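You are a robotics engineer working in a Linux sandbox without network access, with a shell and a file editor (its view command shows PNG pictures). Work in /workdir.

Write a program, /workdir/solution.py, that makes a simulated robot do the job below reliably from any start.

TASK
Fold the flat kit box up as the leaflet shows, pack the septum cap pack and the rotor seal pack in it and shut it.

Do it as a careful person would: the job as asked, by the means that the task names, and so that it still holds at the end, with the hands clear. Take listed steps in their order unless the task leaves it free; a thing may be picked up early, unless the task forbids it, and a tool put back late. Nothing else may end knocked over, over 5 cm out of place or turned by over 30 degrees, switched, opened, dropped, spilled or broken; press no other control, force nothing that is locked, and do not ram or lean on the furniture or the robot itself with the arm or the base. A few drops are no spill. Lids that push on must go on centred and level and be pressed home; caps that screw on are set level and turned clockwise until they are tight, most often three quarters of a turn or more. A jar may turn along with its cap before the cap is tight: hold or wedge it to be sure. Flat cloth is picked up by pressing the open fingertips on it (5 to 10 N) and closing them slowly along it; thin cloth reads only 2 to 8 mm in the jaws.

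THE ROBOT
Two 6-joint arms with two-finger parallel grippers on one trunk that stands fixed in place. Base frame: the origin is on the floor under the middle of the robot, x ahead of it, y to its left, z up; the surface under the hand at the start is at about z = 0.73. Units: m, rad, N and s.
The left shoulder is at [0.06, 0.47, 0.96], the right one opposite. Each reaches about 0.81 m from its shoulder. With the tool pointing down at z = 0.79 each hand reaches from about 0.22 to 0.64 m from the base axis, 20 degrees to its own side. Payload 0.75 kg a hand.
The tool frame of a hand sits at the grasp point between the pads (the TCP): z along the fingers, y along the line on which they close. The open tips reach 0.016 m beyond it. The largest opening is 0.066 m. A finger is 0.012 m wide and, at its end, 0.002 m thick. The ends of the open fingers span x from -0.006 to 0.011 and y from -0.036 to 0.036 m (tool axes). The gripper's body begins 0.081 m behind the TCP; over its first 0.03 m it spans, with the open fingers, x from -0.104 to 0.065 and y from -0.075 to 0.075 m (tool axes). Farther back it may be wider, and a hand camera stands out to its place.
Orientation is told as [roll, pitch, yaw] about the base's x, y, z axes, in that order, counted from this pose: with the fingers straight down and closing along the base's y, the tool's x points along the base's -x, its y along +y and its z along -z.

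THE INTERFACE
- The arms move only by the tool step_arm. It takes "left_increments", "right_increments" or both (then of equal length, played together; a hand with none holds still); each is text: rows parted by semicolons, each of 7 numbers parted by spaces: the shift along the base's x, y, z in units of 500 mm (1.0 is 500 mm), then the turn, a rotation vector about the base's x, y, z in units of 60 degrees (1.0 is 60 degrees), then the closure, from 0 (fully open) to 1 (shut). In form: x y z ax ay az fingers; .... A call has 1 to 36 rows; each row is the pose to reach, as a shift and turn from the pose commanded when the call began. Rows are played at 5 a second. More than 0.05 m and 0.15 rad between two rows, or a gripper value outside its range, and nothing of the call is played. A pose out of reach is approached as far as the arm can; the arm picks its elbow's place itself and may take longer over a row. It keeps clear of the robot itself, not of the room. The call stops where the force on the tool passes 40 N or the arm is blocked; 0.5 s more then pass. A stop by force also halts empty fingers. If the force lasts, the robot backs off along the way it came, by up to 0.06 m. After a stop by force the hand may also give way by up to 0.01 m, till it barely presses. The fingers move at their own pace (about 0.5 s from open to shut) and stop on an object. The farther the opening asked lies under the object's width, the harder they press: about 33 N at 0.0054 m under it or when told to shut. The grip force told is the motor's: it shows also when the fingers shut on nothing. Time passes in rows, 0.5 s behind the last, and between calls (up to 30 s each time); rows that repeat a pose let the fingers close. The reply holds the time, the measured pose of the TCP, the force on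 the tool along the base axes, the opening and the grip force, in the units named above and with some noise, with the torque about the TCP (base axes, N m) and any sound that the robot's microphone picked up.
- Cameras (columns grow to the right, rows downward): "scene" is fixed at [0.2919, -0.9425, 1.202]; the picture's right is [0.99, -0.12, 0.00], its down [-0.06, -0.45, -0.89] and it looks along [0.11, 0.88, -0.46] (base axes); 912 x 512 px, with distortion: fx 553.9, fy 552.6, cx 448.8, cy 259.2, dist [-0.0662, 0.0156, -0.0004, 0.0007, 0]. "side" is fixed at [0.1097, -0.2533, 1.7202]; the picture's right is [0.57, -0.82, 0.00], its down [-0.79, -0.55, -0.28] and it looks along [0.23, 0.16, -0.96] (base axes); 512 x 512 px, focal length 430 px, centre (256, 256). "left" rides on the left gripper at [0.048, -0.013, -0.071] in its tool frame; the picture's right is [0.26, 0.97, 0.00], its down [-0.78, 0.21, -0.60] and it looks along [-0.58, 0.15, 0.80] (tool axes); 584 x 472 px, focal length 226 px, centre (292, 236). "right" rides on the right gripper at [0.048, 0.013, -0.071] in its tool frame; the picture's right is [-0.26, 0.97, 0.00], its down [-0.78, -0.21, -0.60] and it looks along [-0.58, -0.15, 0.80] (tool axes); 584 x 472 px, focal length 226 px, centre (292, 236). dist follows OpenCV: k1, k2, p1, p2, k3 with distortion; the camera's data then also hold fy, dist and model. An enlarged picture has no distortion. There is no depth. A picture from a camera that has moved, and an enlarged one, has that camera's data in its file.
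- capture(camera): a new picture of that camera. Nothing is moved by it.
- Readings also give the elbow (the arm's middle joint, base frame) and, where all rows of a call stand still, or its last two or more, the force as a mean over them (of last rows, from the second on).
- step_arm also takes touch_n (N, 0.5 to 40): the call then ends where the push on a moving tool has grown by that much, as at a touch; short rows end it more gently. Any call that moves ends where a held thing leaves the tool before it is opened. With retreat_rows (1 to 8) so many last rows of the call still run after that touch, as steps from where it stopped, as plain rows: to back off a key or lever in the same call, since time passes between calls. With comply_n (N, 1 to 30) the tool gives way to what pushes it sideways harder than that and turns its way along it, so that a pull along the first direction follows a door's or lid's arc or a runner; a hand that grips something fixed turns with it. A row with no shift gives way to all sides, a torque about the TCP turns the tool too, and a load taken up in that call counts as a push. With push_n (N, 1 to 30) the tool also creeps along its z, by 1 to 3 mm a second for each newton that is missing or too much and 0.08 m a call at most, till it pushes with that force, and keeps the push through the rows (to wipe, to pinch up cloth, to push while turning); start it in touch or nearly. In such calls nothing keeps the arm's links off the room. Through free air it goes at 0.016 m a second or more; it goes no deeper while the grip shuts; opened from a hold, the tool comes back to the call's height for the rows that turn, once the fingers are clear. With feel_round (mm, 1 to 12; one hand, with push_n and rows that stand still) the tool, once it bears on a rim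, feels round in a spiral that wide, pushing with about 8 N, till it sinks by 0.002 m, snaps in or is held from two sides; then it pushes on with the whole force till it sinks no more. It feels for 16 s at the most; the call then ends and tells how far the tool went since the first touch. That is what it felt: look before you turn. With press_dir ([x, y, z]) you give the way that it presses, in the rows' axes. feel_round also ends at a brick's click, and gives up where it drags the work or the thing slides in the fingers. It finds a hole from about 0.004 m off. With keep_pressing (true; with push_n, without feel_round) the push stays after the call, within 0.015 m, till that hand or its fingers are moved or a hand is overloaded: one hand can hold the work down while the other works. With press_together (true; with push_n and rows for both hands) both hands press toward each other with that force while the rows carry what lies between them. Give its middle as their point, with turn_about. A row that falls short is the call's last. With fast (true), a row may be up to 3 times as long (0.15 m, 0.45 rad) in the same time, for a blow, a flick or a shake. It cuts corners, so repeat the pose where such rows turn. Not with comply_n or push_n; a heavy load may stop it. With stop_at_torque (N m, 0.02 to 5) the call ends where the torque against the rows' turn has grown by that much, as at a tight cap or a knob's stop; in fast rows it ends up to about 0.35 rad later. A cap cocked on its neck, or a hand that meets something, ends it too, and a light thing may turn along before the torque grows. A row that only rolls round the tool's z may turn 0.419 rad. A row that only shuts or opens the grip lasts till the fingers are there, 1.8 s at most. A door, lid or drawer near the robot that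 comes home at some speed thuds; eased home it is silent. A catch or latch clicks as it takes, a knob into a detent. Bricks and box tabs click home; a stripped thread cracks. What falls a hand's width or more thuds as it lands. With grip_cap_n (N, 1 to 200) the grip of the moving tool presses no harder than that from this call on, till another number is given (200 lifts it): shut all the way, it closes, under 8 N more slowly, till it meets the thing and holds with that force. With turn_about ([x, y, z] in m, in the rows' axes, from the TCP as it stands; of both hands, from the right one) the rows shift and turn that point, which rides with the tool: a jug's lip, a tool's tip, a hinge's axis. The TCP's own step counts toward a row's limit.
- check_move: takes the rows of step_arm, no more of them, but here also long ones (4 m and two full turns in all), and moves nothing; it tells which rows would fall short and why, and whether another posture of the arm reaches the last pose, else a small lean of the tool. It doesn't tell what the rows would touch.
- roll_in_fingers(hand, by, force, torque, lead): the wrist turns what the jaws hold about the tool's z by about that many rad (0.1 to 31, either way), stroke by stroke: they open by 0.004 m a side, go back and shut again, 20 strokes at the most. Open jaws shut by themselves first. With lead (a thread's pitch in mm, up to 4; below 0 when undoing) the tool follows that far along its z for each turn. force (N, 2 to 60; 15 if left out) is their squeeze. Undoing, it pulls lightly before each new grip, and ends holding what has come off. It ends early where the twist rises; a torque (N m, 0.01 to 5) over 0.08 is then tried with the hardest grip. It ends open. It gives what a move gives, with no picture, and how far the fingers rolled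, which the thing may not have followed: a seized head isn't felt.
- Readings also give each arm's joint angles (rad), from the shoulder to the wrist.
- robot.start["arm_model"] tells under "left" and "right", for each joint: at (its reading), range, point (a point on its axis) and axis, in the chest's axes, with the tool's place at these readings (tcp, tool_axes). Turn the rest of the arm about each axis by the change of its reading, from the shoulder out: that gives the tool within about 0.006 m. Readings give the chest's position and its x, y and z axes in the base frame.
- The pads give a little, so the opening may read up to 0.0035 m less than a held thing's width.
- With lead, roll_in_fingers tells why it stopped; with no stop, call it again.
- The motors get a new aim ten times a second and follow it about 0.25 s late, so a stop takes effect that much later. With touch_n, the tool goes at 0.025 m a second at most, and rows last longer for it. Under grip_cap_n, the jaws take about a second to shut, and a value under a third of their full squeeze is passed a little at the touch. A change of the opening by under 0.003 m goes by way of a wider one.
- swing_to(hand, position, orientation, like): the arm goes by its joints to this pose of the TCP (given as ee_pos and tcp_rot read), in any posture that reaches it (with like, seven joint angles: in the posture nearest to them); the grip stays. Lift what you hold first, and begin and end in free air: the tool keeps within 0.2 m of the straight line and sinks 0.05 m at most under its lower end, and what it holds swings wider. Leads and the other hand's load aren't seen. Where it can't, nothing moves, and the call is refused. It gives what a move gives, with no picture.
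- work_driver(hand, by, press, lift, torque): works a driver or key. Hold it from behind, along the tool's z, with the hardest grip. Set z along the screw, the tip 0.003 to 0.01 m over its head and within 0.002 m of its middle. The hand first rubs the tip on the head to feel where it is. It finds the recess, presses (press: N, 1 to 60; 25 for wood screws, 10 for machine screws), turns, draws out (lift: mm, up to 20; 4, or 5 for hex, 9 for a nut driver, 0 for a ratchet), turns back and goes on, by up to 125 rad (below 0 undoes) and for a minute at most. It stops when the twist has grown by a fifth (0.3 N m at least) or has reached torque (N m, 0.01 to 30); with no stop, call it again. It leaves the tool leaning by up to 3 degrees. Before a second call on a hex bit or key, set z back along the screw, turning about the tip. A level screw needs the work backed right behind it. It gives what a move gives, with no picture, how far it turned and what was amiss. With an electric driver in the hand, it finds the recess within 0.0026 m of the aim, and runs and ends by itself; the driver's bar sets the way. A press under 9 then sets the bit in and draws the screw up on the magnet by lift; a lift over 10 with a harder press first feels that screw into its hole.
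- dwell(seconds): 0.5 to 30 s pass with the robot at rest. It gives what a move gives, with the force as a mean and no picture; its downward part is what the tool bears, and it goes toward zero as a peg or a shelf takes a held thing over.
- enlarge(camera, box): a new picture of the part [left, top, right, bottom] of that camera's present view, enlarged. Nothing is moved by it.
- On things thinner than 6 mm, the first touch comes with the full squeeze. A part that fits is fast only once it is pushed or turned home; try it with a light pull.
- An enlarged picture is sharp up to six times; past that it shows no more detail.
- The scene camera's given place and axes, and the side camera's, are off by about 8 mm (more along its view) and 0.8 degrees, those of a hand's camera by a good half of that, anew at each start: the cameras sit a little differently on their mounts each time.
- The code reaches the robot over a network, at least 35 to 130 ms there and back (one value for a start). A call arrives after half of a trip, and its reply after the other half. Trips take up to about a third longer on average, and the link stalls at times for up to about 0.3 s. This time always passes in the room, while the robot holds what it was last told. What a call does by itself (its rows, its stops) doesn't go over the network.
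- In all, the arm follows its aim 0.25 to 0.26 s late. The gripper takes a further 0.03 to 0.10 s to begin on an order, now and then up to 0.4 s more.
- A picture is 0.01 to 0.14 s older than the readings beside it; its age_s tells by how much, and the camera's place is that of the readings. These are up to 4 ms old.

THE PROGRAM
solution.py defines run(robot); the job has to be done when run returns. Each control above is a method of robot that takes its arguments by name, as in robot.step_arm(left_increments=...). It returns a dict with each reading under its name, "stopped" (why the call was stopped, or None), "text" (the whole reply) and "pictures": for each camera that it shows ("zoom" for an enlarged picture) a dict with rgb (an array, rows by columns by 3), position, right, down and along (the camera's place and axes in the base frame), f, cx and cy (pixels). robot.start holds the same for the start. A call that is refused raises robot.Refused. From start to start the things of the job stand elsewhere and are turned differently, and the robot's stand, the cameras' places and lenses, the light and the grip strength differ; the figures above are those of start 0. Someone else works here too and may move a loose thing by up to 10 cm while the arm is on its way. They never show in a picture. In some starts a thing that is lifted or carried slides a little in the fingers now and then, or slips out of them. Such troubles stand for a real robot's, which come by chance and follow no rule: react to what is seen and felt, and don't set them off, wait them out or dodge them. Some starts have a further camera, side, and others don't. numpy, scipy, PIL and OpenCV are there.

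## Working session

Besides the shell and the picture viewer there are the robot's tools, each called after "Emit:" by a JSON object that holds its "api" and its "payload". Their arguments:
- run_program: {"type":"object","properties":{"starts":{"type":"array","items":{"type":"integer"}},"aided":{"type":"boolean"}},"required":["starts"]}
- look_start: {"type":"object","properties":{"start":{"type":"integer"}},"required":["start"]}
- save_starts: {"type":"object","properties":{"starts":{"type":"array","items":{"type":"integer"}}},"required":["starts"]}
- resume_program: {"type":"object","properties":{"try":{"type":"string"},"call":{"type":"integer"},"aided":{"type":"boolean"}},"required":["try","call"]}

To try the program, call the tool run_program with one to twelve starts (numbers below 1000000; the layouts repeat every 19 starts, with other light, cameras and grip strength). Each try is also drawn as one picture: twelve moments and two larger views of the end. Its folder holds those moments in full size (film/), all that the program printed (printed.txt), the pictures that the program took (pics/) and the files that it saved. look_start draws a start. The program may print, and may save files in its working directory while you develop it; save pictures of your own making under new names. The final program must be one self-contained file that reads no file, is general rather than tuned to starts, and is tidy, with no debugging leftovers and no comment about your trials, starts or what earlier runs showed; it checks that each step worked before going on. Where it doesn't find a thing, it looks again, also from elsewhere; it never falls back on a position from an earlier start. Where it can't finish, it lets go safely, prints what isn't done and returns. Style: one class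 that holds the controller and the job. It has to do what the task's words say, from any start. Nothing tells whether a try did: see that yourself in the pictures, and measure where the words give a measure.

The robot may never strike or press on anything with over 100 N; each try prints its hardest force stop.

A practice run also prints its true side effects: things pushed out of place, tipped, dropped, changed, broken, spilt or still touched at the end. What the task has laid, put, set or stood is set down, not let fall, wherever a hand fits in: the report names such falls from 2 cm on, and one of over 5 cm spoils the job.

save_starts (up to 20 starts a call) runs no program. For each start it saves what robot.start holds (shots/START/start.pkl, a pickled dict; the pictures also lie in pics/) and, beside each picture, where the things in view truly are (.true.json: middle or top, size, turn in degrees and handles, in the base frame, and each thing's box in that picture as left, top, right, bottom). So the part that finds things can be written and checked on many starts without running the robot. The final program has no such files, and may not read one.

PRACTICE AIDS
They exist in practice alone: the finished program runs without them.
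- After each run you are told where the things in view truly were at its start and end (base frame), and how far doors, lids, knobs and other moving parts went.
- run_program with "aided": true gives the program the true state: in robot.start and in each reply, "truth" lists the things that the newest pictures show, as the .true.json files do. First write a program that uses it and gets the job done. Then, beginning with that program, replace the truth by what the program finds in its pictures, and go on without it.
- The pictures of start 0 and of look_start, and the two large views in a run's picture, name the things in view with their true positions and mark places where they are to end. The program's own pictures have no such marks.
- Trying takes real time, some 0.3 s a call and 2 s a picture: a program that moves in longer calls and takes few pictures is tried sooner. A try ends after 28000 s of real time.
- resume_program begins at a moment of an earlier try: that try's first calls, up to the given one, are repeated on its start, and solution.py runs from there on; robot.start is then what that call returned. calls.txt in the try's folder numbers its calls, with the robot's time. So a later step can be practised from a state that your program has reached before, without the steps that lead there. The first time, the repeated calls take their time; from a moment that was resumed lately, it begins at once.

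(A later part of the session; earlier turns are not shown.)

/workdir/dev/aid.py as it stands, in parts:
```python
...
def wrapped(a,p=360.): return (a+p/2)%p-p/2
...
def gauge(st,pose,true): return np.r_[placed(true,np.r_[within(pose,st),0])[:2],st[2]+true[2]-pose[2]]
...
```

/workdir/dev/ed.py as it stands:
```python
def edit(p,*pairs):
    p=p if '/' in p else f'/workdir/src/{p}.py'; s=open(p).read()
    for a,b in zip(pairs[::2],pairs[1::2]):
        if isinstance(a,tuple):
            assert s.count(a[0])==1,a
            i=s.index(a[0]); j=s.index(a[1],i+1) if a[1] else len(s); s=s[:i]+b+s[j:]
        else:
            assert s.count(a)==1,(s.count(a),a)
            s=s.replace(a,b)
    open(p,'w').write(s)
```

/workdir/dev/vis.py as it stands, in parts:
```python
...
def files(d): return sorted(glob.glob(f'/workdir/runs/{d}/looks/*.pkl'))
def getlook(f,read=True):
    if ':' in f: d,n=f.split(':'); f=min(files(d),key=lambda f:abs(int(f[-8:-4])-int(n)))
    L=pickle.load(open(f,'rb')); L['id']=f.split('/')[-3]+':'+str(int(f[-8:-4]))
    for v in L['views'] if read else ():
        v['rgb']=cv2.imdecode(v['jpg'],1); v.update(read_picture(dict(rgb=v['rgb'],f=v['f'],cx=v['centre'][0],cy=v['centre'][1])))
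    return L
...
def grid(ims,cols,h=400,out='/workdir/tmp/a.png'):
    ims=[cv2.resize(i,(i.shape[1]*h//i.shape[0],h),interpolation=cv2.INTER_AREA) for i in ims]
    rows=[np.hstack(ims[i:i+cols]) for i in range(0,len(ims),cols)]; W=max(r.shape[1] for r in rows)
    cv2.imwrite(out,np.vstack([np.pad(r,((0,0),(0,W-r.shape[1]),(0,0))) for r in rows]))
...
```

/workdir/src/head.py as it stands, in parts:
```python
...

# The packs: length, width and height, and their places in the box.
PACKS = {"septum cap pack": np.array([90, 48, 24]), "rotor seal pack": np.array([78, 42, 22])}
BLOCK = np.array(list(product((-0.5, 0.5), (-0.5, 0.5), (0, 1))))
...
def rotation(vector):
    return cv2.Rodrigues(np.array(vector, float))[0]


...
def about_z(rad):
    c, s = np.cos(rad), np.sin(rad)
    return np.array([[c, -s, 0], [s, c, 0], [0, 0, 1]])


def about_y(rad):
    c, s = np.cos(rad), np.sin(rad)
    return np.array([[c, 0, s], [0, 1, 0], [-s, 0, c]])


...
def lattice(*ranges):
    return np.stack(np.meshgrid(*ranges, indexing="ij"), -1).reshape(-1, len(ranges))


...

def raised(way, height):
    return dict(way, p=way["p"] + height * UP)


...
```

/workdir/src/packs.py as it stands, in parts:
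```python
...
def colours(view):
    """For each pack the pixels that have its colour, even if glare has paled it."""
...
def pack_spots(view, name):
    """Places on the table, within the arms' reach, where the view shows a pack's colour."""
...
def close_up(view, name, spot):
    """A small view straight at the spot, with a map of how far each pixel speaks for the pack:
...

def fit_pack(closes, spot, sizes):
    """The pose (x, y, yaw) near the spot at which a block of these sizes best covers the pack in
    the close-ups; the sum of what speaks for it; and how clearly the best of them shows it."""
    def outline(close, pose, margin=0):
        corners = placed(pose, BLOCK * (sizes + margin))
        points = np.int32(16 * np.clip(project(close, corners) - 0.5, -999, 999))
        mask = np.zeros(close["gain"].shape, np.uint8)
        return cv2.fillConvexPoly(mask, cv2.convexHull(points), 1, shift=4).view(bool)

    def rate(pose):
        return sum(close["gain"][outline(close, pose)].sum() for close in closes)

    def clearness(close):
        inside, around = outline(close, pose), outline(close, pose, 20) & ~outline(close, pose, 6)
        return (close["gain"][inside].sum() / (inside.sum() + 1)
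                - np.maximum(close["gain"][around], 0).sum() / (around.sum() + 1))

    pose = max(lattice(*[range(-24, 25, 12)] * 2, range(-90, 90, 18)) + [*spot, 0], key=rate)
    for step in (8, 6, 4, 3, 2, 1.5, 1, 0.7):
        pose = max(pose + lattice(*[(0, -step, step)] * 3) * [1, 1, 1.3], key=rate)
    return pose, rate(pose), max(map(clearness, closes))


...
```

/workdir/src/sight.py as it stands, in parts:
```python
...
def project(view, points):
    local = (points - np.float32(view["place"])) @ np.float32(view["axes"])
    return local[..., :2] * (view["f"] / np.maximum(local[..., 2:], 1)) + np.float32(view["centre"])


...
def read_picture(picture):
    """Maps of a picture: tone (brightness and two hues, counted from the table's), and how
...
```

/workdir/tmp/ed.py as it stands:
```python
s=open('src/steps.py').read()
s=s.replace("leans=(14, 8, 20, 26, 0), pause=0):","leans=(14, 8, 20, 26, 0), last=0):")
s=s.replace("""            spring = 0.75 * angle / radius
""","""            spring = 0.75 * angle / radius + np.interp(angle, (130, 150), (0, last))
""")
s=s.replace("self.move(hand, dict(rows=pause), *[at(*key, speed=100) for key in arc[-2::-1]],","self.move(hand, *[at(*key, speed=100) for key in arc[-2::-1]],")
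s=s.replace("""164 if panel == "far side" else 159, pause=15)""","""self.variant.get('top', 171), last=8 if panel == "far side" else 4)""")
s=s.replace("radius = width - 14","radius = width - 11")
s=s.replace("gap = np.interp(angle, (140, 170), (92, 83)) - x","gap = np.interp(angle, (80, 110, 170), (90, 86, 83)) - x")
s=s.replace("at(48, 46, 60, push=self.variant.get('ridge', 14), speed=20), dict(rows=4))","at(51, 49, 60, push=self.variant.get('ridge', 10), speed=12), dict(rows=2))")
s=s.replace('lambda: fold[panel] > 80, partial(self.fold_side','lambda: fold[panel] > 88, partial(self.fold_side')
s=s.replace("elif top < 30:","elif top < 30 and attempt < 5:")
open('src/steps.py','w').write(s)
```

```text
truly, at the start (base frame, m): flat kit box middle [0.404, -0.046, 0.731], turned 150.0 degrees; septum cap pack middle [0.307, 0.26, 0.742], turned 5.0 degrees; flat kit box inside top [0.403, -0.047, 0.733], turned 150.0 degrees; rotor seal pack middle [0.509, 0.184, 0.741], turned 24.0 degrees; flat kit box right back ear middle [0.265, -0.076, 0.731], turned to 0.0 degrees (shut 90.0, open 0.0); flat kit box right side middle [0.312, 0.007, 0.731], turned to -0.0 degrees (shut 90.0, open 0.0); flat kit box back wall middle [0.356, -0.129, 0.731], turned to -0.0 degrees (shut 90.0, open 0.0); flat kit box right lid wing middle [0.227, -0.162, 0.731], turned to 0.0 degrees (shut 90.0, open 0.0); flat kit box lid middle [0.311, -0.207, 0.731], turned to -0.0 degrees (shut 90.0, open 0.0); flat kit box right front ear middle [0.361, 0.091, 0.731], turned to -0.0 degrees (shut 90.0, open 0.0); flat kit box front wall middle [0.451, 0.037, 0.731], turned to -0.0 degrees (shut 90.0, open 0.0); flat kit box left back ear middle [0.448, -0.181, 0.731], turned to 0.0 degrees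 (shut 90.0, open 0.0); flat kit box inner wall middle [0.478, 0.085, 0.731], turned to 0.0 degrees (shut 90.0, open 0.0); flat kit box left side middle [0.495, -0.098, 0.731], turned to -0.0 degrees (shut 90.0, open 0.0); flat kit box wall top middle [0.465, 0.061, 0.731], turned to -0.0 degrees (shut 90.0, open 0.0); flat kit box lid flap middle [0.268, -0.282, 0.731], turned to 0.0 degrees (shut 90.0, open 0.0)
truly, at the end (base frame, m): flat kit box middle [0.402, 0.047, 0.731], turned 178.0 degrees; septum cap pack middle [0.433, 0.045, 0.745], turned -91.0 degrees; rotor seal pack middle [0.373, 0.051, 0.744], turned 88.0 degrees; flat kit box wall top middle [0.404, 0.116, 0.78], turned to 87.6 degrees (shut 90.0, open 0.0); flat kit box front wall middle [0.404, 0.119, 0.756], turned to 89.4 degrees (shut 90.0, open 0.0); flat kit box inner wall middle [0.404, 0.112, 0.756], turned to 91.5 degrees (shut 90.0, open 0.0); flat kit box lid flap middle [0.404, 0.107, 0.755], turned to 85.1 degrees (shut 90.0, open 0.0); flat kit box left front ear middle [0.456, 0.114, 0.756], turned to 89.6 degrees (shut 90.0, open 0.0); flat kit box right side middle [0.32, 0.05, 0.756], turned to 89.7 degrees (shut 90.0, open 0.0); flat kit box right lid wing middle [0.325, 0.045, 0.759], turned to 90.3 degrees (shut 90.0, open 0.0); flat kit box lid middle [0.402, 0.04, 0.777], turned to 94.6 degrees (shut 90.0, open 0.0); flat kit box back wall middle [0.4, -0.026, 0.756], turned to 87.5 degrees (shut 90.0, open 0.0); flat kit box left lid wing middle [0.477, 0.04, 0.759], turned to 95.5 degrees (shut 90.0, open 0.0); flat kit box left side middle [0.483, 0.045, 0.756], turned to 89.7 degrees (shut 90.0, open 0.0); flat kit box left back ear middle [0.454, -0.023, 0.756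], turned to 89.4 degrees (shut 90.0, open 0.0); leaflet middle [0.691, -0.097, 0.863], turned -85.0 degrees
truly, parts that move: flat kit box right back ear turns from 90 (shut) to 0 (open) degrees: 0 at the start, -78.1 to 169.2 on the way, 89.4 at the end; flat kit box right side turns from 90 (shut) to 0 (open) degrees: -0 at the start, -0 to 160.9 on the way, 89.7 at the end; flat kit box back wall turns from 90 (shut) to 0 (open) degrees: -0 at the start, -0.9 to 90.5 on the way, 87.5 at the end; flat kit box right lid wing turns from 90 (shut) to 0 (open) degrees: 0 at the start, 0 to 172 on the way, 90.3 at the end; flat kit box lid turns from 90 (shut) to 0 (open) degrees: -0 at the start, -0.2 to 94.6 on the way, 94.6 at the end; flat kit box right front ear turns from 90 (shut) to 0 (open) degrees: -0 at the start, -78.1 to 172 on the way, 89.6 at the end; flat kit box front wall turns from 90 (shut) to 0 (open) degrees: -0 at the start, -0.3 to 90.7 on the way, 89.4 at the end; flat kit box left back ear turns from 90 (shut) to 0 (open) degrees: 0 at the start, -78.9 to 166.9 on the way, 89.4 at the end
Interrupted: stopped in row 11 (left hand): the force on the tool passed its limit at 40 N (the readings are from after the stop); the commanded pose is now the measured one
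The box is folded, packed and shut.

start 128: the program ran to its end; ended at 1238 s after 639 calls; force stops 2, the hardest at 43 N; side effects: septum cap pack was let fall 4 cm into its place; picture: runs/067_start128/film.png
truly, at the start (base frame, m): flat kit box middle [0.41, -0.068, 0.731], turned -149.0 degrees; septum cap pack middle [0.336, 0.181, 0.742], turned -97.0 degrees; flat kit box inside top [0.411, -0.069, 0.733], turned -149.0 degrees; rotor seal pack middle [0.566, 0.088, 0.741], turned 160.0 degrees; flat kit box inner wall middle [0.333, 0.061, 0.731], turned to 0.0 degrees (shut 90.0, open 0.0); flat kit box left front ear middle [0.45, 0.07, 0.731], turned to -0.0 degrees (shut 90.0, open 0.0); flat kit box wall top middle [0.347, 0.038, 0.731], turned to -0.0 degrees (shut 90.0, open 0.0); flat kit box front wall middle [0.361, 0.014, 0.731], turned to -0.0 degrees (shut 90.0, open 0.0); flat kit box right front ear middle [0.27, -0.039, 0.731], turned to -0.0 degrees (shut 90.0, open 0.0); flat kit box right side middle [0.32, -0.122, 0.731], turned to -0.0 degrees (shut 90.0, open 0.0); flat kit box left side middle [0.501, -0.013, 0.731], turned to -0.0 degrees (shut 90.0, open 0.0); flat kit box right back ear middle [0.37, -0.204, 0.731], turned to 0.0 degrees (shut 90.0, open 0.0); flat kit box back wall middle [0.46, -0.149, 0.731], turned to -0.0 degrees (shut 90.0, open 0.0); flat kit box right lid wing middle [0.427, -0.279, 0.731], turned to 0.0 degrees (shut 90.0, open 0.0); flat kit box left back ear middle [0.55, -0.094, 0.731], turned to 0.0 degrees (shut 90.0, open 0.0); flat kit box lid middle [0.507, -0.227, 0.731], turned to -0.0 degrees (shut 90.0, open 0.0)
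truly, at the end (base frame, m): flat kit box middle [0.466, 0.056, 0.731], turned 179.0 degrees; septum cap pack middle [0.533, 0.05, 0.757], turned -92.0 degrees; flat kit box inside top [0.466, 0.054, 0.733], turned 179.0 degrees; rotor seal pack middle [0.464, 0.183, 0.741], turned 145.0 degrees; flat kit box lid flap middle [0.465, -0.097, 0.896], turned to 65.6 degrees (shut 90.0, open 0.0); flat kit box right lid wing middle [0.388, -0.066, 0.832], turned to 91.1 degrees (shut 90.0, open 0.0); flat kit box right front ear middle [0.415, 0.125, 0.756], turned to 89.6 degrees (shut 90.0, open 0.0); flat kit box wall top middle [0.467, 0.124, 0.78], turned to 88.1 degrees (shut 90.0, open 0.0); flat kit box lid middle [0.465, -0.082, 0.821], turned to 27.4 degrees (shut 90.0, open 0.0); flat kit box front wall middle [0.467, 0.127, 0.756], turned to 89.4 degrees (shut 90.0, open 0.0); flat kit box inner wall middle [0.467, 0.12, 0.756], turned to 91.0 degrees (shut 90.0, open 0.0); flat kit box right side middle [0.385, 0.056, 0.756], turned to 89.2 degrees (shut 90.0, open 0.0); flat kit box left front ear middle [0.52, 0.123, 0.756], turned to 89.6 degrees (shut 90.0, open 0.0); flat kit box left lid wing middle [0.542, -0.068, 0.832], turned to 89.6 degrees (shut 90.0, open 0.0); flat kit box right back ear middle [0.411, -0.012, 0.756], turned to 90.2 degrees (shut 90.0, open 0.0); flat kit box back wall middle [0.465, -0.035, 0.746], turned to 37.7 degrees (shut 90.0, open 0.0)
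truly, parts that move: flat kit box inner wall turns from 90 (shut) to 0 (open) degrees: 0 at the start, 0 to 128.5 on the way, 91 at the end; flat kit box left front ear turns from 90 (shut) to 0 (open) degrees: -0 at the start, -78.9 to 169.3 on the way, 89.6 at the end; flat kit box wall top turns from 90 (shut) to 0 (open) degrees: -0 at the start, -1.1 to 89.9 on the way, 88.1 at the end; flat kit box front wall turns from 90 (shut) to 0 (open) degrees: -0 at the start, -0.3 to 90.7 on the way, 89.4 at the end; flat kit box right front ear turns from 90 (shut) to 0 (open) degrees: -0 at the start, -77.7 to 165.8 on the way, 89.6 at the end; flat kit box right side turns from 90 (shut) to 0 (open) degrees: -0 at the start, -0 to 160.7 on the way, 89.2 at the end; flat kit box left side turns from 90 (shut) to 0 (open) degrees: -0 at the start, -0 to 161.5 on the way, 89.4 at the end; flat kit box right back ear turns from 90 (shut) to 0 (open) degrees: 0 at the start, -77.6 to 171.5 on the way, 90.2 at the end
Interrupted: stopped in row 2 (left hand): the force on the tool passed its limit at 40 N (the readings are from after the stop); the commanded pose is now the measured one
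Interrupted: stopped in row 1 (right hand): the force on the tool passed its limit at 43 N (the readings are from after the stop); the commanded pose is now the measured one
Interrupted: out of reach
Interrupted: out of reach
Interrupted: out of reach
Interrupted: out of reach
Interrupted: out of reach
Interrupted: out of reach
Not done: pack the septum cap pack; pack the rotor seal pack; shut the lid

start 129: the program ran to its end; ended at 1563 s after 718 calls; force stops 2, the hardest at 40 N; side effects: kit seals was dropped, not set down; rotor seal pack was let fall 5 cm into its place; picture: runs/067_start129/film.png
truly, at the start (base frame, m): flat kit box middle [0.457, -0.07, 0.731], turned -169.0 degrees; septum cap pack middle [0.431, 0.152, 0.742], turned 116.0 degrees; flat kit box inside top [0.457, -0.072, 0.733], turned -169.0 degrees; rotor seal pack middle [0.559, 0.223, 0.741], turned -54.0 degrees; flat kit box inner wall middle [0.428, 0.078, 0.731], turned to -0.0 degrees (shut 90.0, open 0.0); flat kit box wall top middle [0.433, 0.051, 0.731], turned to -0.0 degrees (shut 90.0, open 0.0); flat kit box right front ear middle [0.334, 0.006, 0.731], turned to -0.0 degrees (shut 90.0, open 0.0); flat kit box front wall middle [0.438, 0.024, 0.731], turned to -0.0 degrees (shut 90.0, open 0.0); flat kit box right side middle [0.353, -0.09, 0.731], turned to -0.0 degrees (shut 90.0, open 0.0); flat kit box left front ear middle [0.542, 0.046, 0.732], turned to -0.0 degrees (shut 90.0, open 0.0); flat kit box right back ear middle [0.371, -0.183, 0.731], turned to 0.0 degrees (shut 90.0, open 0.0); flat kit box back wall middle [0.475, -0.164, 0.731], turned to 0.0 degrees (shut 90.0, open 0.0); flat kit box right lid wing middle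 [0.399, -0.274, 0.731], turned to 0.0 degrees (shut 90.0, open 0.0); flat kit box left side middle [0.56, -0.05, 0.731], turned to -0.0 degrees (shut 90.0, open 0.0); flat kit box lid middle [0.492, -0.253, 0.731], turned to 0.0 degrees (shut 90.0, open 0.0); flat kit box left back ear middle [0.578, -0.143, 0.731], turned to 0.0 degrees (shut 90.0, open 0.0)
truly, at the end (base frame, m): flat kit box middle [0.39, 0.051, 0.731], turned 176.0 degrees; septum cap pack middle [0.438, 0.065, 0.745], turned -95.0 degrees; flat kit box inside top [0.39, 0.05, 0.733], turned 176.0 degrees; rotor seal pack middle [0.372, 0.054, 0.744], turned -94.0 degrees; flat kit box wall top middle [0.396, 0.12, 0.78], turned to 87.5 degrees (shut 90.0, open 0.0); flat kit box right front ear middle [0.343, 0.124, 0.756], turned to 89.6 degrees (shut 90.0, open 0.0); flat kit box lid flap middle [0.395, 0.111, 0.778], turned to 91.5 degrees (shut 90.0, open 0.0); flat kit box front wall middle [0.396, 0.123, 0.756], turned to 89.4 degrees (shut 90.0, open 0.0); flat kit box inner wall middle [0.395, 0.116, 0.756], turned to 91.6 degrees (shut 90.0, open 0.0); flat kit box left front ear middle [0.448, 0.116, 0.756], turned to 89.6 degrees (shut 90.0, open 0.0); flat kit box right lid wing middle [0.313, 0.055, 0.771], turned to 89.6 degrees (shut 90.0, open 0.0); flat kit box lid middle [0.39, 0.043, 0.788], turned to 85.5 degrees (shut 90.0, open 0.0); flat kit box right side middle [0.309, 0.058, 0.756], turned to 89.2 degrees (shut 90.0, open 0.0); flat kit box left lid wing middle [0.467, 0.043, 0.771], turned to 88.3 degrees (shut 90.0, open 0.0); flat kit box back wall middle [0.385, -0.021, 0.756], turned to 86.7 degrees (shut 90.0, open 0.0); flat kit box right back ear middle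 [0.33, -0.013, 0.756], turned to 89.3 degrees (shut 90.0, open 0.0)
truly, parts that move: flat kit box inner wall turns from 90 (shut) to 0 (open) degrees: -0 at the start, -0 to 126 on the way, 91.6 at the end; flat kit box wall top turns from 90 (shut) to 0 (open) degrees: -0 at the start, -0.1 to 90.8 on the way, 87.5 at the end; flat kit box right front ear turns from 90 (shut) to 0 (open) degrees: -0 at the start, -78.8 to 169.6 on the way, 89.6 at the end; flat kit box front wall turns from 90 (shut) to 0 (open) degrees: -0 at the start, -0.3 to 90.7 on the way, 89.4 at the end; flat kit box right side turns from 90 (shut) to 0 (open) degrees: -0 at the start, -0 to 161.2 on the way, 89.2 at the end; flat kit box left front ear turns from 90 (shut) to 0 (open) degrees: -0 at the start, -78.8 to 172 on the way, 89.6 at the end; flat kit box right back ear turns from 90 (shut) to 0 (open) degrees: 0 at the start, -78.9 to 171.3 on the way, 89.3 at the end; flat kit box back wall turns from 90 (shut) to 0 (open) degrees: 0 at the start, -0.8 to 90.6 on the way, 86.7 at the end
Interrupted: stopped in row 13 (right hand): the force on the tool passed its limit at 40 N (the readings are from after the stop); the commanded pose is now the measured one
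Interrupted: the flap has caught on the front wall
Interrupted: the flap has caught on the front wall
Interrupted: the flap has caught on the front wall
Not done: shut the lid

start 130: the program ran to its end; ended at 1138 s after 550 calls; force stops 3, the hardest at 42 N; side effects: kit caps was dropped, not set down; kit seals was dropped, not set down; septum cap pack was let fall 6 cm into its place; rotor seal pack was let fall 6 cm into its place; picture: runs/067_start130/film.png
truly, at the start (base frame, m): flat kit box middle [0.486, -0.168, 0.731], turned -177.0 degrees; septum cap pack middle [0.399, 0.053, 0.742], turned -108.0 degrees; flat kit box inside top [0.486, -0.169, 0.733], turned -177.0 degrees; rotor seal pack middle [0.312, 0.101, 0.741], turned -106.0 degrees; flat kit box right back ear middle [0.386, -0.268, 0.731], turned to 0.0 degrees (shut 90.0, open 0.0); flat kit box right side middle [0.38, -0.173, 0.731], turned to -0.0 degrees (shut 90.0, open 0.0); flat kit box back wall middle [0.491, -0.263, 0.731], turned to -0.0 degrees (shut 90.0, open 0.0); flat kit box right lid wing middle [0.401, -0.362, 0.731], turned to 0.0 degrees (shut 90.0, open 0.0); flat kit box lid middle [0.496, -0.354, 0.731], turned to 0.0 degrees (shut 90.0, open 0.0); flat kit box right front ear middle [0.375, -0.076, 0.731], turned to -0.0 degrees (shut 90.0, open 0.0); flat kit box left back ear middle [0.596, -0.257, 0.731], turned to 0.0 degrees (shut 90.0, open 0.0); flat kit box front wall middle [0.481, -0.072, 0.731], turned to -0.0 degrees (shut 90.0, open 0.0); flat kit box lid flap middle [0.501, -0.439, 0.731], turned to 0.0 degrees (shut 90.0, open 0.0); flat kit box left side middle [0.591, -0.162, 0.731], turned to -0.0 degrees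 (shut 90.0, open 0.0); flat kit box left lid wing middle [0.591, -0.351, 0.731], turned to 0.0 degrees (shut 90.0, open 0.0); flat kit box wall top middle [0.479, -0.045, 0.731], turned to -0.0 degrees (shut 90.0, open 0.0)
truly, at the end (base frame, m): flat kit box middle [0.393, 0.047, 0.731], turned 178.0 degrees; septum cap pack middle [0.423, 0.044, 0.745], turned -92.0 degrees; flat kit box inside top [0.393, 0.045, 0.733], turned 178.0 degrees; rotor seal pack middle [0.361, 0.048, 0.744], turned 88.0 degrees; flat kit box wall top middle [0.396, 0.115, 0.78], turned to 88.3 degrees (shut 90.0, open 0.0); flat kit box right front ear middle [0.343, 0.117, 0.756], turned to 89.6 degrees (shut 90.0, open 0.0); flat kit box front wall middle [0.396, 0.118, 0.756], turned to 89.4 degrees (shut 90.0, open 0.0); flat kit box inner wall middle [0.396, 0.111, 0.756], turned to 90.8 degrees (shut 90.0, open 0.0); flat kit box lid flap middle [0.396, 0.108, 0.754], turned to 87.1 degrees (shut 90.0, open 0.0); flat kit box left front ear middle [0.448, 0.113, 0.756], turned to 89.6 degrees (shut 90.0, open 0.0); flat kit box lid middle [0.393, 0.041, 0.777], turned to 92.9 degrees (shut 90.0, open 0.0); flat kit box right side middle [0.312, 0.049, 0.756], turned to 89.5 degrees (shut 90.0, open 0.0); flat kit box right lid wing middle [0.316, 0.046, 0.758], turned to 89.9 degrees (shut 90.0, open 0.0); flat kit box right back ear middle [0.336, -0.02, 0.756], turned to 89.5 degrees (shut 90.0, open 0.0); flat kit box back wall middle [0.391, -0.025, 0.756], turned to 89.6 degrees (shut 90.0, open 0.0); flat kit box left lid wing middle [0.469, 0.041, 0.758], turned to 95.1 degrees (shut 90.0, open 0.0)
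truly, parts that move: flat kit box right back ear turns from 90 (shut) to 0 (open) degrees: 0 at the start, -77.4 to 168.8 on the way, 89.5 at the end; flat kit box right side turns from 90 (shut) to 0 (open) degrees: -0 at the start, -0 to 160.7 on the way, 89.5 at the end; flat kit box back wall turns from 90 (shut) to 0 (open) degrees: -0 at the start, -0.7 to 90.5 on the way, 89.6 at the end; flat kit box right lid wing turns from 90 (shut) to 0 (open) degrees: 0 at the start, 0 to 171.1 on the way, 89.9 at the end; flat kit box lid turns from 90 (shut) to 0 (open) degrees: 0 at the start, -0.2 to 92.9 on the way, 92.9 at the end; flat kit box right front ear turns from 90 (shut) to 0 (open) degrees: -0 at the start, -77.4 to 169.6 on the way, 89.6 at the end; flat kit box left back ear turns from 90 (shut) to 0 (open) degrees: 0 at the start, -78.9 to 172 on the way, 91.8 at the end; flat kit box front wall turns from 90 (shut) to 0 (open) degrees: -0 at the start, -0.3 to 90.6 on the way, 89.4 at the end
Interrupted: stopped in row 2 (left hand): the force on the tool passed its limit at 40 N (the readings are from after the stop); the commanded pose is now the measured one
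Interrupted: stopped in row 2 (right hand): the force on the tool passed its limit at 42 N (the readings are from after the stop); the commanded pose is now the measured one
Interrupted: stopped in row 4 (right hand): the force on the tool passed its limit at 40 N (the readings are from after the stop); the commanded pose is now the measured one
The box is folded, packed and shut.

start 131: the program ran to its end; ended at 1810 s after 855 calls; force stops 1, the hardest at 41 N; side effects: septum cap pack was let fall 2 cm into its place; rotor seal pack was let fall 4 cm into its place; picture: runs/067_start131/film.png
truly, at the start (base frame, m): flat kit box middle [0.353, -0.066, 0.731], turned -174.0 degrees; septum cap pack middle [0.425, 0.221, 0.742], turned -114.0 degrees; flat kit box inside top [0.353, -0.068, 0.733], turned -174.0 degrees; rotor seal pack middle [0.517, 0.133, 0.741], turned 92.0 degrees; flat kit box back wall middle [0.363, -0.162, 0.731], turned to -0.0 degrees (shut 90.0, open 0.0); flat kit box right side middle [0.248, -0.077, 0.731], turned to 0.0 degrees (shut 90.0, open 0.0); flat kit box right back ear middle [0.258, -0.172, 0.731], turned to 0.0 degrees (shut 90.0, open 0.0); flat kit box left side middle [0.458, -0.055, 0.731], turned to -0.0 degrees (shut 90.0, open 0.0); flat kit box front wall middle [0.343, 0.029, 0.731], turned to -0.0 degrees (shut 90.0, open 0.0); flat kit box left back ear middle [0.468, -0.15, 0.731], turned to 0.0 degrees (shut 90.0, open 0.0); flat kit box lid middle [0.373, -0.252, 0.731], turned to -0.0 degrees (shut 90.0, open 0.0); flat kit box right front ear middle [0.238, 0.019, 0.731], turned to -0.0 degrees (shut 90.0, open 0.0); flat kit box wall top middle [0.34, 0.056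, 0.731], turned to -0.0 degrees (shut 90.0, open 0.0); flat kit box right lid wing middle [0.278, -0.265, 0.731], turned to 0.0 degrees (shut 90.0, open 0.0); flat kit box left front ear middle [0.448, 0.042, 0.731], turned to -0.0 degrees (shut 90.0, open 0.0); flat kit box inner wall middle [0.337, 0.083, 0.731], turned to 0.0 degrees (shut 90.0, open 0.0)
truly, at the end (base frame, m): flat kit box middle [0.391, 0.019, 0.731], turned 177.0 degrees; septum cap pack middle [0.423, 0.031, 0.745], turned 98.0 degrees; flat kit box inside top [0.391, 0.017, 0.733], turned 177.0 degrees; rotor seal pack middle [0.404, 0.039, 0.768], turned 98.0 degrees; flat kit box lid flap middle [0.385, -0.112, 0.902], turned to 64.2 degrees (shut 90.0, open 0.0); flat kit box lid middle [0.385, -0.109, 0.825], turned to 36.0 degrees (shut 90.0, open 0.0); flat kit box right lid wing middle [0.309, -0.088, 0.833], turned to 89.9 degrees (shut 90.0, open 0.0); flat kit box left lid wing middle [0.461, -0.096, 0.833], turned to 94.2 degrees (shut 90.0, open 0.0); flat kit box wall top middle [0.394, 0.087, 0.78], turned to 86.0 degrees (shut 90.0, open 0.0); flat kit box right front ear middle [0.341, 0.089, 0.756], turned to 89.6 degrees (shut 90.0, open 0.0); flat kit box front wall middle [0.394, 0.09, 0.756], turned to 89.4 degrees (shut 90.0, open 0.0); flat kit box inner wall middle [0.394, 0.083, 0.756], turned to 93.1 degrees (shut 90.0, open 0.0); flat kit box back wall middle [0.386, -0.072, 0.746], turned to 38.3 degrees (shut 90.0, open 0.0); flat kit box left front ear middle [0.446, 0.085, 0.756], turned to 89.6 degrees (shut 90.0, open 0.0); flat kit box right back ear middle [0.333, -0.047, 0.756], turned to 88.9 degrees (shut 90.0, open 0.0); flat kit box left back ear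 middle [0.442, -0.052, 0.756], turned to 89.1 degrees (shut 90.0, open 0.0)
truly, parts that move: flat kit box back wall turns from 90 (shut) to 0 (open) degrees: -0 at the start, -1 to 90.6 on the way, 38.3 at the end; flat kit box right side turns from 90 (shut) to 0 (open) degrees: 0 at the start, 0 to 160.6 on the way, 89.1 at the end; flat kit box right back ear turns from 90 (shut) to 0 (open) degrees: 0 at the start, -76.9 to 171.1 on the way, 88.9 at the end; flat kit box left side turns from 90 (shut) to 0 (open) degrees: -0 at the start, -0 to 161.4 on the way, 89.7 at the end; flat kit box front wall turns from 90 (shut) to 0 (open) degrees: -0 at the start, -0.3 to 90.6 on the way, 89.4 at the end; flat kit box left back ear turns from 90 (shut) to 0 (open) degrees: 0 at the start, -78.8 to 172 on the way, 89.1 at the end; flat kit box lid turns from 90 (shut) to 0 (open) degrees: -0 at the start, -0.3 to 76.7 on the way, 36 at the end; flat kit box right front ear turns from 90 (shut) to 0 (open) degrees: -0 at the start, -76.9 to 171.5 on the way, 89.6 at the end
Interrupted: stopped in row 2 (left hand): the force on the tool passed its limit at 41 N (the readings are from after the stop); the commanded pose is now the measured one
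Interrupted: the flap has caught on the front wall
Interrupted: the flap has caught on the front wall
Interrupted: the flap has caught on the front wall
Interrupted: the flap has caught on the front wall
Interrupted: the flap has caught on the front wall
Interrupted: the flap has caught on the front wall
Interrupted: the flap has caught on the front wall
Interrupted: the flap has caught on the front wall
Interrupted: the flap has caught on the front wall
Interrupted: the flap has caught on the front wall
Not done: shut the lid
```

```bash
cd /workdir
for s in 122 123 124 125 128 129 131; do echo "== $s"; sed -n '/DROP/,$p' runs/067_start$s/log.txt | sed -E 's/ q[0-9]+//; s/ [0-9.]+s$//; s/ t=[0-9]+//; s/ +/ /g' | head -15 | tr '\n' '|' | cut -c1-760; echo; done
```

```text
== 122
 DROP sep 40 [47. 37.]| PACK sep [454 70 83] v5 ERR[12. -2. -7.]| TRUE [47 29] z 39 tilt 36|443 pack the septum cap pack: [395. 43. 1.]| PACK sep [452 71 -95] ERR[11. -1. -6.]| TRUE [46 29] z 39 tilt 36| GONE 0.77 [-8 17]| PACK sep [451 82 -99] ERR[ 10. -1. -10.]| TRUE [47 39] z 39 tilt 36|453 pack the septum cap pack: [395. 53. 1.]| PACK sep [451 81 80] ERR[ 10. -2. -11.]| TRUE [47 29] z 39 tilt 36| GONE 0.64 [-11 -8]| PACK sep [443 67 -88]| TRUE [46 16] z 15 tilt 0|

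== 123
 DROP sep 55 [54. 50.]| PACK sep [488 156 -93] v2| TRUE [ 94 105] z 15 tilt 0|511 pack the septum cap pack: v6 [431. 143. -1.]| PACK rot [578 122 -57]| TRUE [147 -18] z 11 tilt 0| THERE 0.69 [ 1 -1]| DROP rot 70 [ 36. -18.]| PACK rot [476 122 -82] v5 ERR[11. -2. -1.]| TRUE [ 34 -18] z 38 tilt 0|534 pack the rotor seal pack: nw=94 [431. 143. -1.]|546 shut the lid: [371. 38. 1.]| FAIL 556 the flap has caught on the front w shut/tuck_flap|571 shut the lid: back=41 lid=41 nw=90 [378. 27. -1.]| FAIL 580 the flap has caught on the front w shut/tuck_flap|

== 124
 DROP sep 70 [61. 63.]| TEXT 483 left hand out of reach, approached as far as the arm can: row 16 (row 16: the arm is stretched; short by 0.012 m and 0.052 rad)| PACK sep [472 183 -91] v17 ERR[-7. 8. -2.]| TRUE [ 90 132] z 63 tilt 2| FAIL 483 out of reach locate/locate/locate| TEXT 485 left hand out of reach, approached as far as the arm can: row 1 (row 1: the arm is stretched; short by 0.022 m and 0.0 rad)| TEXT 486 left hand out of reach, approached as far as the arm can: row 1 (row 1: the arm is stretched; short by 0.041 m and 0.0 rad)|499 pack the septum cap pack: (ERR nw+6) v6 [422. 113. 3.]| PACK sep [472 183 -91] v21 ERR[-7. 8. -2.]| TRUE [60 60] z 63 tilt 2| FAIL 536 the septum cap pack is not seen locate/locate/locate|548 pack the septum cap

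== 125
 DROP sep 85 [-1. 99.]| PACK sep [418 213 72] v2| TRUE [ 23 165] z 12 tilt 180|435 pack the septum cap pack: [395. 48. 0.]| PACK sep [418 214 72]| TRUE [ 23 165] z 12 tilt 180| THERE 0.95 [-1 -2]| PACK sep [425 49 -91] ERR[ 4. -0. -1.]| TRUE [26 1] z 15 tilt 180|450 pack the septum cap pack: [394. 48. 0.]| PACK rot [370 337 -11]| TRUE [-24 287] z 11 tilt 0| THERE 0.79 [-1 -1]| DROP rot 40 [-16. 34.]| PACK rot [366 66 56] v4 ERR[12. -3. -7.]|

== 128
 DROP sep 48 [70. 26.]| PACK sep [433 46 -85] TIPPED v6| TRUE [42 -5] z 27 tilt 90|511 pack the septum cap pack: fbe=90 [389. 50. -0.]| PACK sep [432 44 -85] TIPPED| TRUE [43 -5] z 27 tilt 90| PACK sep [470 46 -83] TIPPED v2| TRUE [80 -2] z 27 tilt 90|523 pack the septum cap pack: [425. 49. 2.]| PACK sep [470 47 -82] TIPPED| TRUE [43 -3] z 27 tilt 90| PACK sep [502 50 -84] TIPPED v2| TRUE [76 -2] z 27 tilt 90|535 pack the septum cap pack: [455. 54. 0.]| PACK sep [504 49 -86] TIPPED|

== 129
 DROP sep 62 [57. 55.]| PACK sep [491 151 -89] v2| TRUE [100 109] z 15 tilt 0|513 pack the septum cap pack: v6 [434. 136. 0.]| PACK rot [560 227 -54]| TRUE [128 89] z 11 tilt 0| THERE 0.8 [0 1]| DROP rot 12 [-22. 3.]| PACK rot [414 134 -87] v4| TRUE [-21 -1] z 14 tilt 0|534 pack the rotor seal pack: [433. 135. 0.]|545 shut the lid: [387. 41. 0.]| FAIL 555 the flap has caught on the front w shut/tuck_flap|570 shut the lid: lid=32 [382. 31. -1.]| FAIL 579 the flap has caught on the front w shut/tuck_flap|

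== 131
 DROP sep 20 [31. 20.]| PACK sep [429 59 -79] v4 ERR[ 7. 1. -8.]| TRUE [33 17] z 38 tilt 31|548 pack the septum cap pack: nw=91 [389. 43. -2.]| PACK rot [576 180 0]| TRUE [184 142] z 11 tilt 0| THERE 0.79 [1 1]| DROP rot 50 [14. 19.]| PACK rot [410 61 -78] v4 ERR[ 7. -0. -3.]| TRUE [14 19] z 38 tilt 0|569 pack the rotor seal pack: [389. 43. -2.]| FAIL 577 the flap has caught on the front w shut/tuck_flap|592 shut the lid: lid=33 [391. 33. -3.]| FAIL 600 the flap has caught on the front w shut/tuck_flap|615 shut the lid: nbe=89 [390. 24. -4.]|
```

```bash
cd /workdir; grep -h "achieve/shut r" runs/065_start*/trace.txt runs/067_start12[259]/trace.txt | awk 'NR%2==1' | sed -E 's/.*(at\[[^]]*\] e\[[^]]*\]).*(F[0-9]+).*box[^ ]* ?[^ ]*\]/\1 \2/' | head -14 | cut -c1-70; grep -n "tipped\|BLOCK\|footprint" src/*.py dev/aid.py dev/loc.py | cut -c1-130; cat dev/loc.py | cut -c1-220
```

```text
at[-30 18 53] e[2 -2 -3] F11 lid=95 flap=85
at[-30 18 53] e[7 -2 -2] F8 back=89 lid=94 flap=86
at[-30 18 53] e[3 -3 -2] F8 back=89 lid=94 flap=86
at[-30 18 53] e[5 -3 -3] F9 lid=94 flap=86
at[-30 18 53] e[2 -1 0] F16 lid=92 flap=88
at[-30 18 53] e[1 0 -3] F7 lid=94 flap=85
at[-30 18 53] e[0 -1 -2] F7 lid=95 flap=85
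at[-30 18 53] e[1 -1 -1] F11 back=90 lid=92 flap=88 nbe=90
at[-30 18 53] e[-3 2 -3] F11 back=89 lid=94 flap=86
at[-30 18 53] e[4 2 12] F21 back=91 flap=96
at[-30 18 53] e[7 3 11] F19 back=90 lid=83
at[-30 18 53] e[5 7 12] F17 back=91 lid=83 flap=96
at[-30 18 53] e[3 6 13] F18 back=90 lid=83 flap=95
at[-30 18 53] e[4 6 11] F20 back=90 lid=83 flap=95
src/arms.py:20:        self.tipped = {}                                      # name -> whether it is on its side
src/head.py:84:BLOCK = np.array(list(product((-0.5, 0.5), (-0.5, 0.5), (0, 1))))
src/head.py:134:def footprint(name, frame, margin=0):
src/looks.py:153:                fit, pose, tipped = find_pack(self.views(["left"]), name, spot)
src/looks.py:157:                    self.packs[name], self.tipped[name] = pose, tipped
src/packs.py:53:        corners = placed(pose, BLOCK * (sizes + margin))
src/packs.py:81:            flat, tipped = (fit_pack(closes, spot, PACKS[name][[0, *order]])
src/packs.py:83:            on_side = bool(tipped[1] > 1.04 * flat[1] and tipped[2] > max(flat[2], 0.7))
src/packs.py:84:            pose, _, clearness = tipped if on_side else flat
src/steps.py:121:        if self.tipped[name]:
src/steps.py:163:                    for x, y, _ in footprint(name, frame, margin))
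src/steps.py:173:                         if panel_at(within(self.box, footprint(name, spot, 6))).max() < 0]
src/steps.py:496:        x, y = within(self.box, footprint(name, self.packs[name])).T
src/steps.py:497:        return (not self.tipped[name] and np.abs(y).max() < 75 and x.max() < 85
dev/aid.py:87:            t=s.fresh.get(name); p=s.packs.get(name); L=f'   PACK {name[:3]} {None if p is None else p.round().astyp
from aid import *
import sim
def local(pose,rest={},packs=None,shot=0,where='dry'):
    os.system(f'rm -rf /workdir/runs/{where}_start0'); os.makedirs(f'/workdir/runs/{where}_start0'); os.chdir(f'/workdir/runs/{where}_start0')
    r=sim.Sim(pose=(pose[0]/1000,pose[1]/1000,np.radians(pose[2])),rest={OLD[k]:v for k,v in rest.items()},packs=packs,cams=pickle.load(open(f'/workdir/shots/{shot}/start.pkl','rb'))['pictures'])
    def swing_to(hand,position,orientation):
        i=list(sim.SH).index(hand); R=sim.rpy2R(orientation); g=r.aim.copy(); g[i*7:i*7+6]=sim.ik(hand,np.array(position),R); r.cmd[hand]=(np.array(position),R); r.run(1.5,g); r.run(.5); r.calls+=1; return r.out()
    r.swing_to=swing_to
    return r,Logged(r)
```

```bash
cd /workdir/dev; python - <<'E'
from ed import edit
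edit('head','''BLOCK = np.array(list(product((-0.5, 0.5), (-0.5, 0.5), (0, 1))))
''','''BLOCK = np.array(list(product((-0.5, 0.5), repeat=3)))
''','''# The packs: length, width and height, and their places in the box.
''','''# The packs: length, width and height, and their places in the box. A pack's pose holds the x, y
# and yaw of its frame on the table, then the height of its middle, its pitch and its roll.
''','''def raised(way, height):''','''def pack_axes(pose):
    yaw, _, pitch, roll = np.radians(pose[2:])
    return about_z(yaw) @ about_y(pitch) @ rotation([roll, 0, 0])


def on_its_side(pose):
    return abs(sin(pose[5])) > 0.75


def raised(way, height):''')
edit('packs',('def fit_pack',None),'''def fit_pack(closes, sizes, start, free):
    """The pose near the start at which a block of these sizes best covers the pack in the
    close-ups; the sum of what speaks for it; and how clearly the best of them shows it. The
    block keeps the start's height and tilt unless it is free."""
    def outline(close, pose, margin=0):
        corners = (BLOCK * (sizes + margin)) @ pack_axes(pose).T + pose[[0, 1, 3]]
        points = np.int32(16 * np.clip(project(close, corners) - 0.5, -999, 999))
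        mask = np.zeros(close["gain"].shape, np.uint8)
        return cv2.fillConvexPoly(mask, cv2.convexHull(points), 1, shift=4).view(bool)

    def rate(pose):
        return sum(close["gain"][outline(close, pose)].sum() for close in closes)

    def clearness(close):
        inside, around = outline(close, pose), outline(close, pose, 20) & ~outline(close, pose, 6)
        return (close["gain"][inside].sum() / (inside.sum() + 1)
                - np.maximum(close["gain"][around], 0).sum() / (around.sum() + 1))

    units = np.diag([1, 1, 1.3, 1, 1.5, 2])
    groups = [[0, 1, 2]] + [[0, 1, 3], [2, 4, 5], [3, 4, 5]] * free
    pose = max(start + lattice(*[range(-24, 25, 12)] * 2, range(-70, 70, 14)) @ units[:3], key=rate)
    for step, group in product((8, 6, 4, 3, 2, 1.5, 1, 0.7), groups):
        pose = max(pose + lattice(*[(0, -step, step)] * 3) @ units[group], key=rate)
    return pose, rate(pose), max(map(clearness, closes))


def find_pack(views, name, expected=None, upset=False):
    """How clearly the views show a pack, and its pose. It is taken to lie flat on the table
    unless it may be upset: on its side, leaning, or on top of something."""
    views = [dict(view, colours=colours(view)) for view in views]
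    spots = [spot for view in views for spot in pack_spots(view, name)]
    _, width, height = sizes = PACKS[name]
    postures = [(height / 2, 0, 0)] + [(38, 0, 0), (62, 0, 0), (width / 2, 0, 90)] * upset
    best, tried = (0, None), []
    for spot in ([] if expected is None or not views else [expected[:2]]) + spots:
        if all(np.linalg.norm(spot - other) > 30 for other in tried):
            tried.append(spot)
            closes = [close_up(view, name, spot) for view in views]
            pose, _, clearness = max((fit_pack(closes, sizes, np.r_[spot, 0, posture], upset)
                                      for posture in postures), key=lambda fit: fit[1])
            if clearness > best[0]:
                best = clearness, pose
    return best
''')
E
sed -i 's/    for spot in (\[\] if expected is None or not views else \[expected\[:2\]\]) + spots:/    for spot in spots + ([] if expected is None or not views else [expected[:2]]):/' ../src/packs.py
cat > p7.py <<'E'
from vis import *
for f in files('067_start*'):
    L=getlook(f,False)
    if L['tag']!='locate' or L['n']<400: continue
    vs=[v for v in L['views'] if v['camera']=='left']; v=vs[-1]
    ns=[n for n in L['packs'] if L['packs'][n] is not None and n in L['T']]
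    if not ns: continue
    n=min(ns,key=lambda n:np.linalg.norm(project(v,np.r_[L['packs'][n][:2],12])-[290,150])); t=L['T'][n]
    z=t['centre'][2]*1000-730
    if z<17 and L['n']%3: continue
    if (L['id'][:12] in('067_start124','067_start128')) and L['n']>540: continue
    vs=vs[-2:]
    for v in vs: v['rgb']=cv2.imdecode(v['jpg'],1); v.update(read_picture(dict(rgb=v['rgb'],f=v['f'],cx=v['centre'][0],cy=v['centre'][1])))
    q0,p0=find_pack(vs[-1:],n,L['packs'][n]); c=time.process_time(); q,p=find_pack(vs,n,L['packs'][n],True)
    e=gauge(p,*L['G'])-[*np.array(t['centre'][:2])*1000,t['yaw']]; e[2]=wrapped(e[2],180)
    print(L['id'][9:],n[:3],len(vs),f"z{z:.0f} tilt{t['tilt']} flat{q0:.2f} free{q:.2f}",e.round(),p[3:].round(),f'{time.process_time()-c:.1f}s')
E
OMP_NUM_THREADS=1 python p7.py
```

```text
122:439 sep 2 z39 tilt36 flat0.69 free0.85 [ 0. -1.  1.] [40. 35.  2.] 0.9s
122:445 sep 1 z39 tilt36 flat0.72 free0.84 [-1.  0.  1.] [40. 35.  2.] 0.5s
122:449 sep 1 z39 tilt36 flat0.71 free0.83 [-3. -1.  4.] [42. 36.  7.] 0.4s
122:455 sep 1 z39 tilt36 flat0.71 free0.85 [-2.  0.  3.] [ 42. -36.  -5.] 0.4s
122:459 sep 1 z15 tilt0 flat0.80 free0.72 [-3. -1.  6.] [27.  7. 30.] 0.4s
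122:465 rot 1 z11 tilt0 flat0.82 free0.83 [ 2. -2. -1.] [ 7. -4. -8.] 0.5s
123:489 sep 1 z12 tilt0 flat0.82 free0.83 [-1.  1. -1.] [11. -1. -6.] 0.5s
123:513 rot 1 z11 tilt0 flat0.73 free0.73 [ 1.  0. -2.] [ 8. -4. -4.] 0.5s
123:530 rot 2 z38 tilt0 flat0.56 free0.42 [-9. 21. -7.] [69.  5. -5.] 0.9s
124:483 sep 2 z63 tilt2 flat0.43 free0.84 [-0. -1.  0.] [63.  2.  1.] 1.0s
124:536 sep 2 z63 tilt2 flat0.43 free0.85 [ 0. -1. -1.] [63.  0.  1.] 1.6s
125:405 sep 1 z12 tilt0 flat0.85 free0.84 [-3.  1.  4.] [ 15.  -8. 170.] 0.4s
125:468 rot 2 z35 tilt37 flat0.72 free0.79 [-1.  2. -1.] [ 38. -36.   1.] 0.8s
126:411 sep 1 z12 tilt0 flat0.90 free0.90 [ 1. -0. -1.] [12.  2. -2.] 0.5s
126:423 sep 2 z12 tilt0 flat0.83 free0.81 [ 0. -0. -0.] [14.  1.  0.] 1.7s
126:429 sep 1 z12 tilt0 flat0.81 free0.81 [-0. -0.  0.] [12.  0.  1.] 0.5s
126:438 sep 1 z15 tilt0 flat0.75 free0.56 [-2. 11. -0.] [46. -4. 31.] 0.5s
126:444 rot 1 z11 tilt0 flat0.82 free0.82 [ 1. -1.  0.] [ 9. -4. -9.] 0.4s
126:456 rot 2 z38 tilt41 flat0.55 free0.80 [ 1. -0.  1.] [ 38. -34. -26.] 0.9s
126:462 rot 1 z38 tilt41 flat0.51 free0.80 [ 1. -0.  0.] [ 37. -33. -26.] 0.4s
126:471 rot 1 z14 tilt0 flat0.77 free0.44 [ 4. 16. 76.] [ 76.  28. -12.] 0.4s
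127:474 sep 1 z12 tilt0 flat0.87 free0.86 [ 3.  1. -1.] [13.  2. -1.] 0.4s
127:480 sep 1 z12 tilt0 flat0.86 free0.86 [ 3.  2. -3.] [15.  7. -3.] 0.4s
127:489 sep 1 z15 tilt0 flat0.77 free0.61 [-2. 14. -5.] [ 40. -10.  16.] 0.4s
127:495 rot 1 z11 tilt0 flat0.82 free0.80 [ 2. -0.  0.] [12.  2. -2.] 0.4s
127:504 rot 2 z11 tilt0 flat0.80 free0.80 [ 0.  0. -2.] [14.  5. -6.] 0.8s
127:510 rot 1 z11 tilt0 flat0.80 free0.79 [ 0.  1. -0.] [12.  2.  0.] 0.4s
128:489 sep 1 z12 tilt0 flat0.86 free0.85 [-2.  0.  0.] [13. -1. -3.] 0.4s
128:507 sep 2 z27 tilt90 flat0.61 free0.72 [-3.  2. -0.] [32. -2. 81.] 0.8s
128:513 sep 1 z27 tilt90 flat0.58 free0.76 [-4.  5. -0.] [36.  0. 90.] 0.4s
128:519 sep 2 z27 tilt90 flat0.59 free0.79 [-2.  1.  0.] [32.  2. 87.] 0.8s
128:525 sep 1 z27 tilt90 flat0.62 free0.78 [-3.  3. -1.] [34. -2. 89.] 0.4s
128:531 sep 2 z27 tilt90 flat0.63 free0.74 [-0. -1. -2.] [31. -7. 84.] 0.9s
128:537 sep 1 z27 tilt90 flat0.62 free0.62 [ 5.  3. -4.] [ 39. -20. -31.] 0.5s
130:483 sep 1 z12 tilt0 flat0.83 free0.83 [0. 0. 0.] [ 14.   0. -12.] 0.4s
131:544 sep 2 z38 tilt31 flat0.77 free0.80 [-2.  2.  0.] [43. 17. 37.] 0.9s
```

```bash
cd /workdir/dev; cat > p8.py <<'E'
from vis import *
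ims=[]
for a in sys.argv[1:]:
    L=getlook('067_start'+a[1:]); n=[n for n in PACKS if n[0]==a[0]][0]; v=[v for v in L['views'] if v['camera']=='left'][-1]
    q,p=find_pack([v],n,L['packs'][n],True); c=close_up(dict(v,colours=colours(v)),n,p[:2]); g=np.dstack([(c['gain']*127+128).clip(0,255).astype('u1')]*3)
    cv2.polylines(g,[cv2.convexHull(project(c,(BLOCK*PACKS[n])@pack_axes(p).T+p[[0,1,3]]).astype('i4'))],True,(0,0,255))
    x,y=project(v,p[[0,1,3]]).astype(int); x=np.clip(x,130,450); y=max(y,130)
    ims+=[v['rgb'][y-130:y+130,x-130:x+130,::-1],g]
grid(ims,6,230)
E
python p8.py s122:459 r123:530 s126:438 r126:471 s127:489 s128:537
```

```text
(no output)
```

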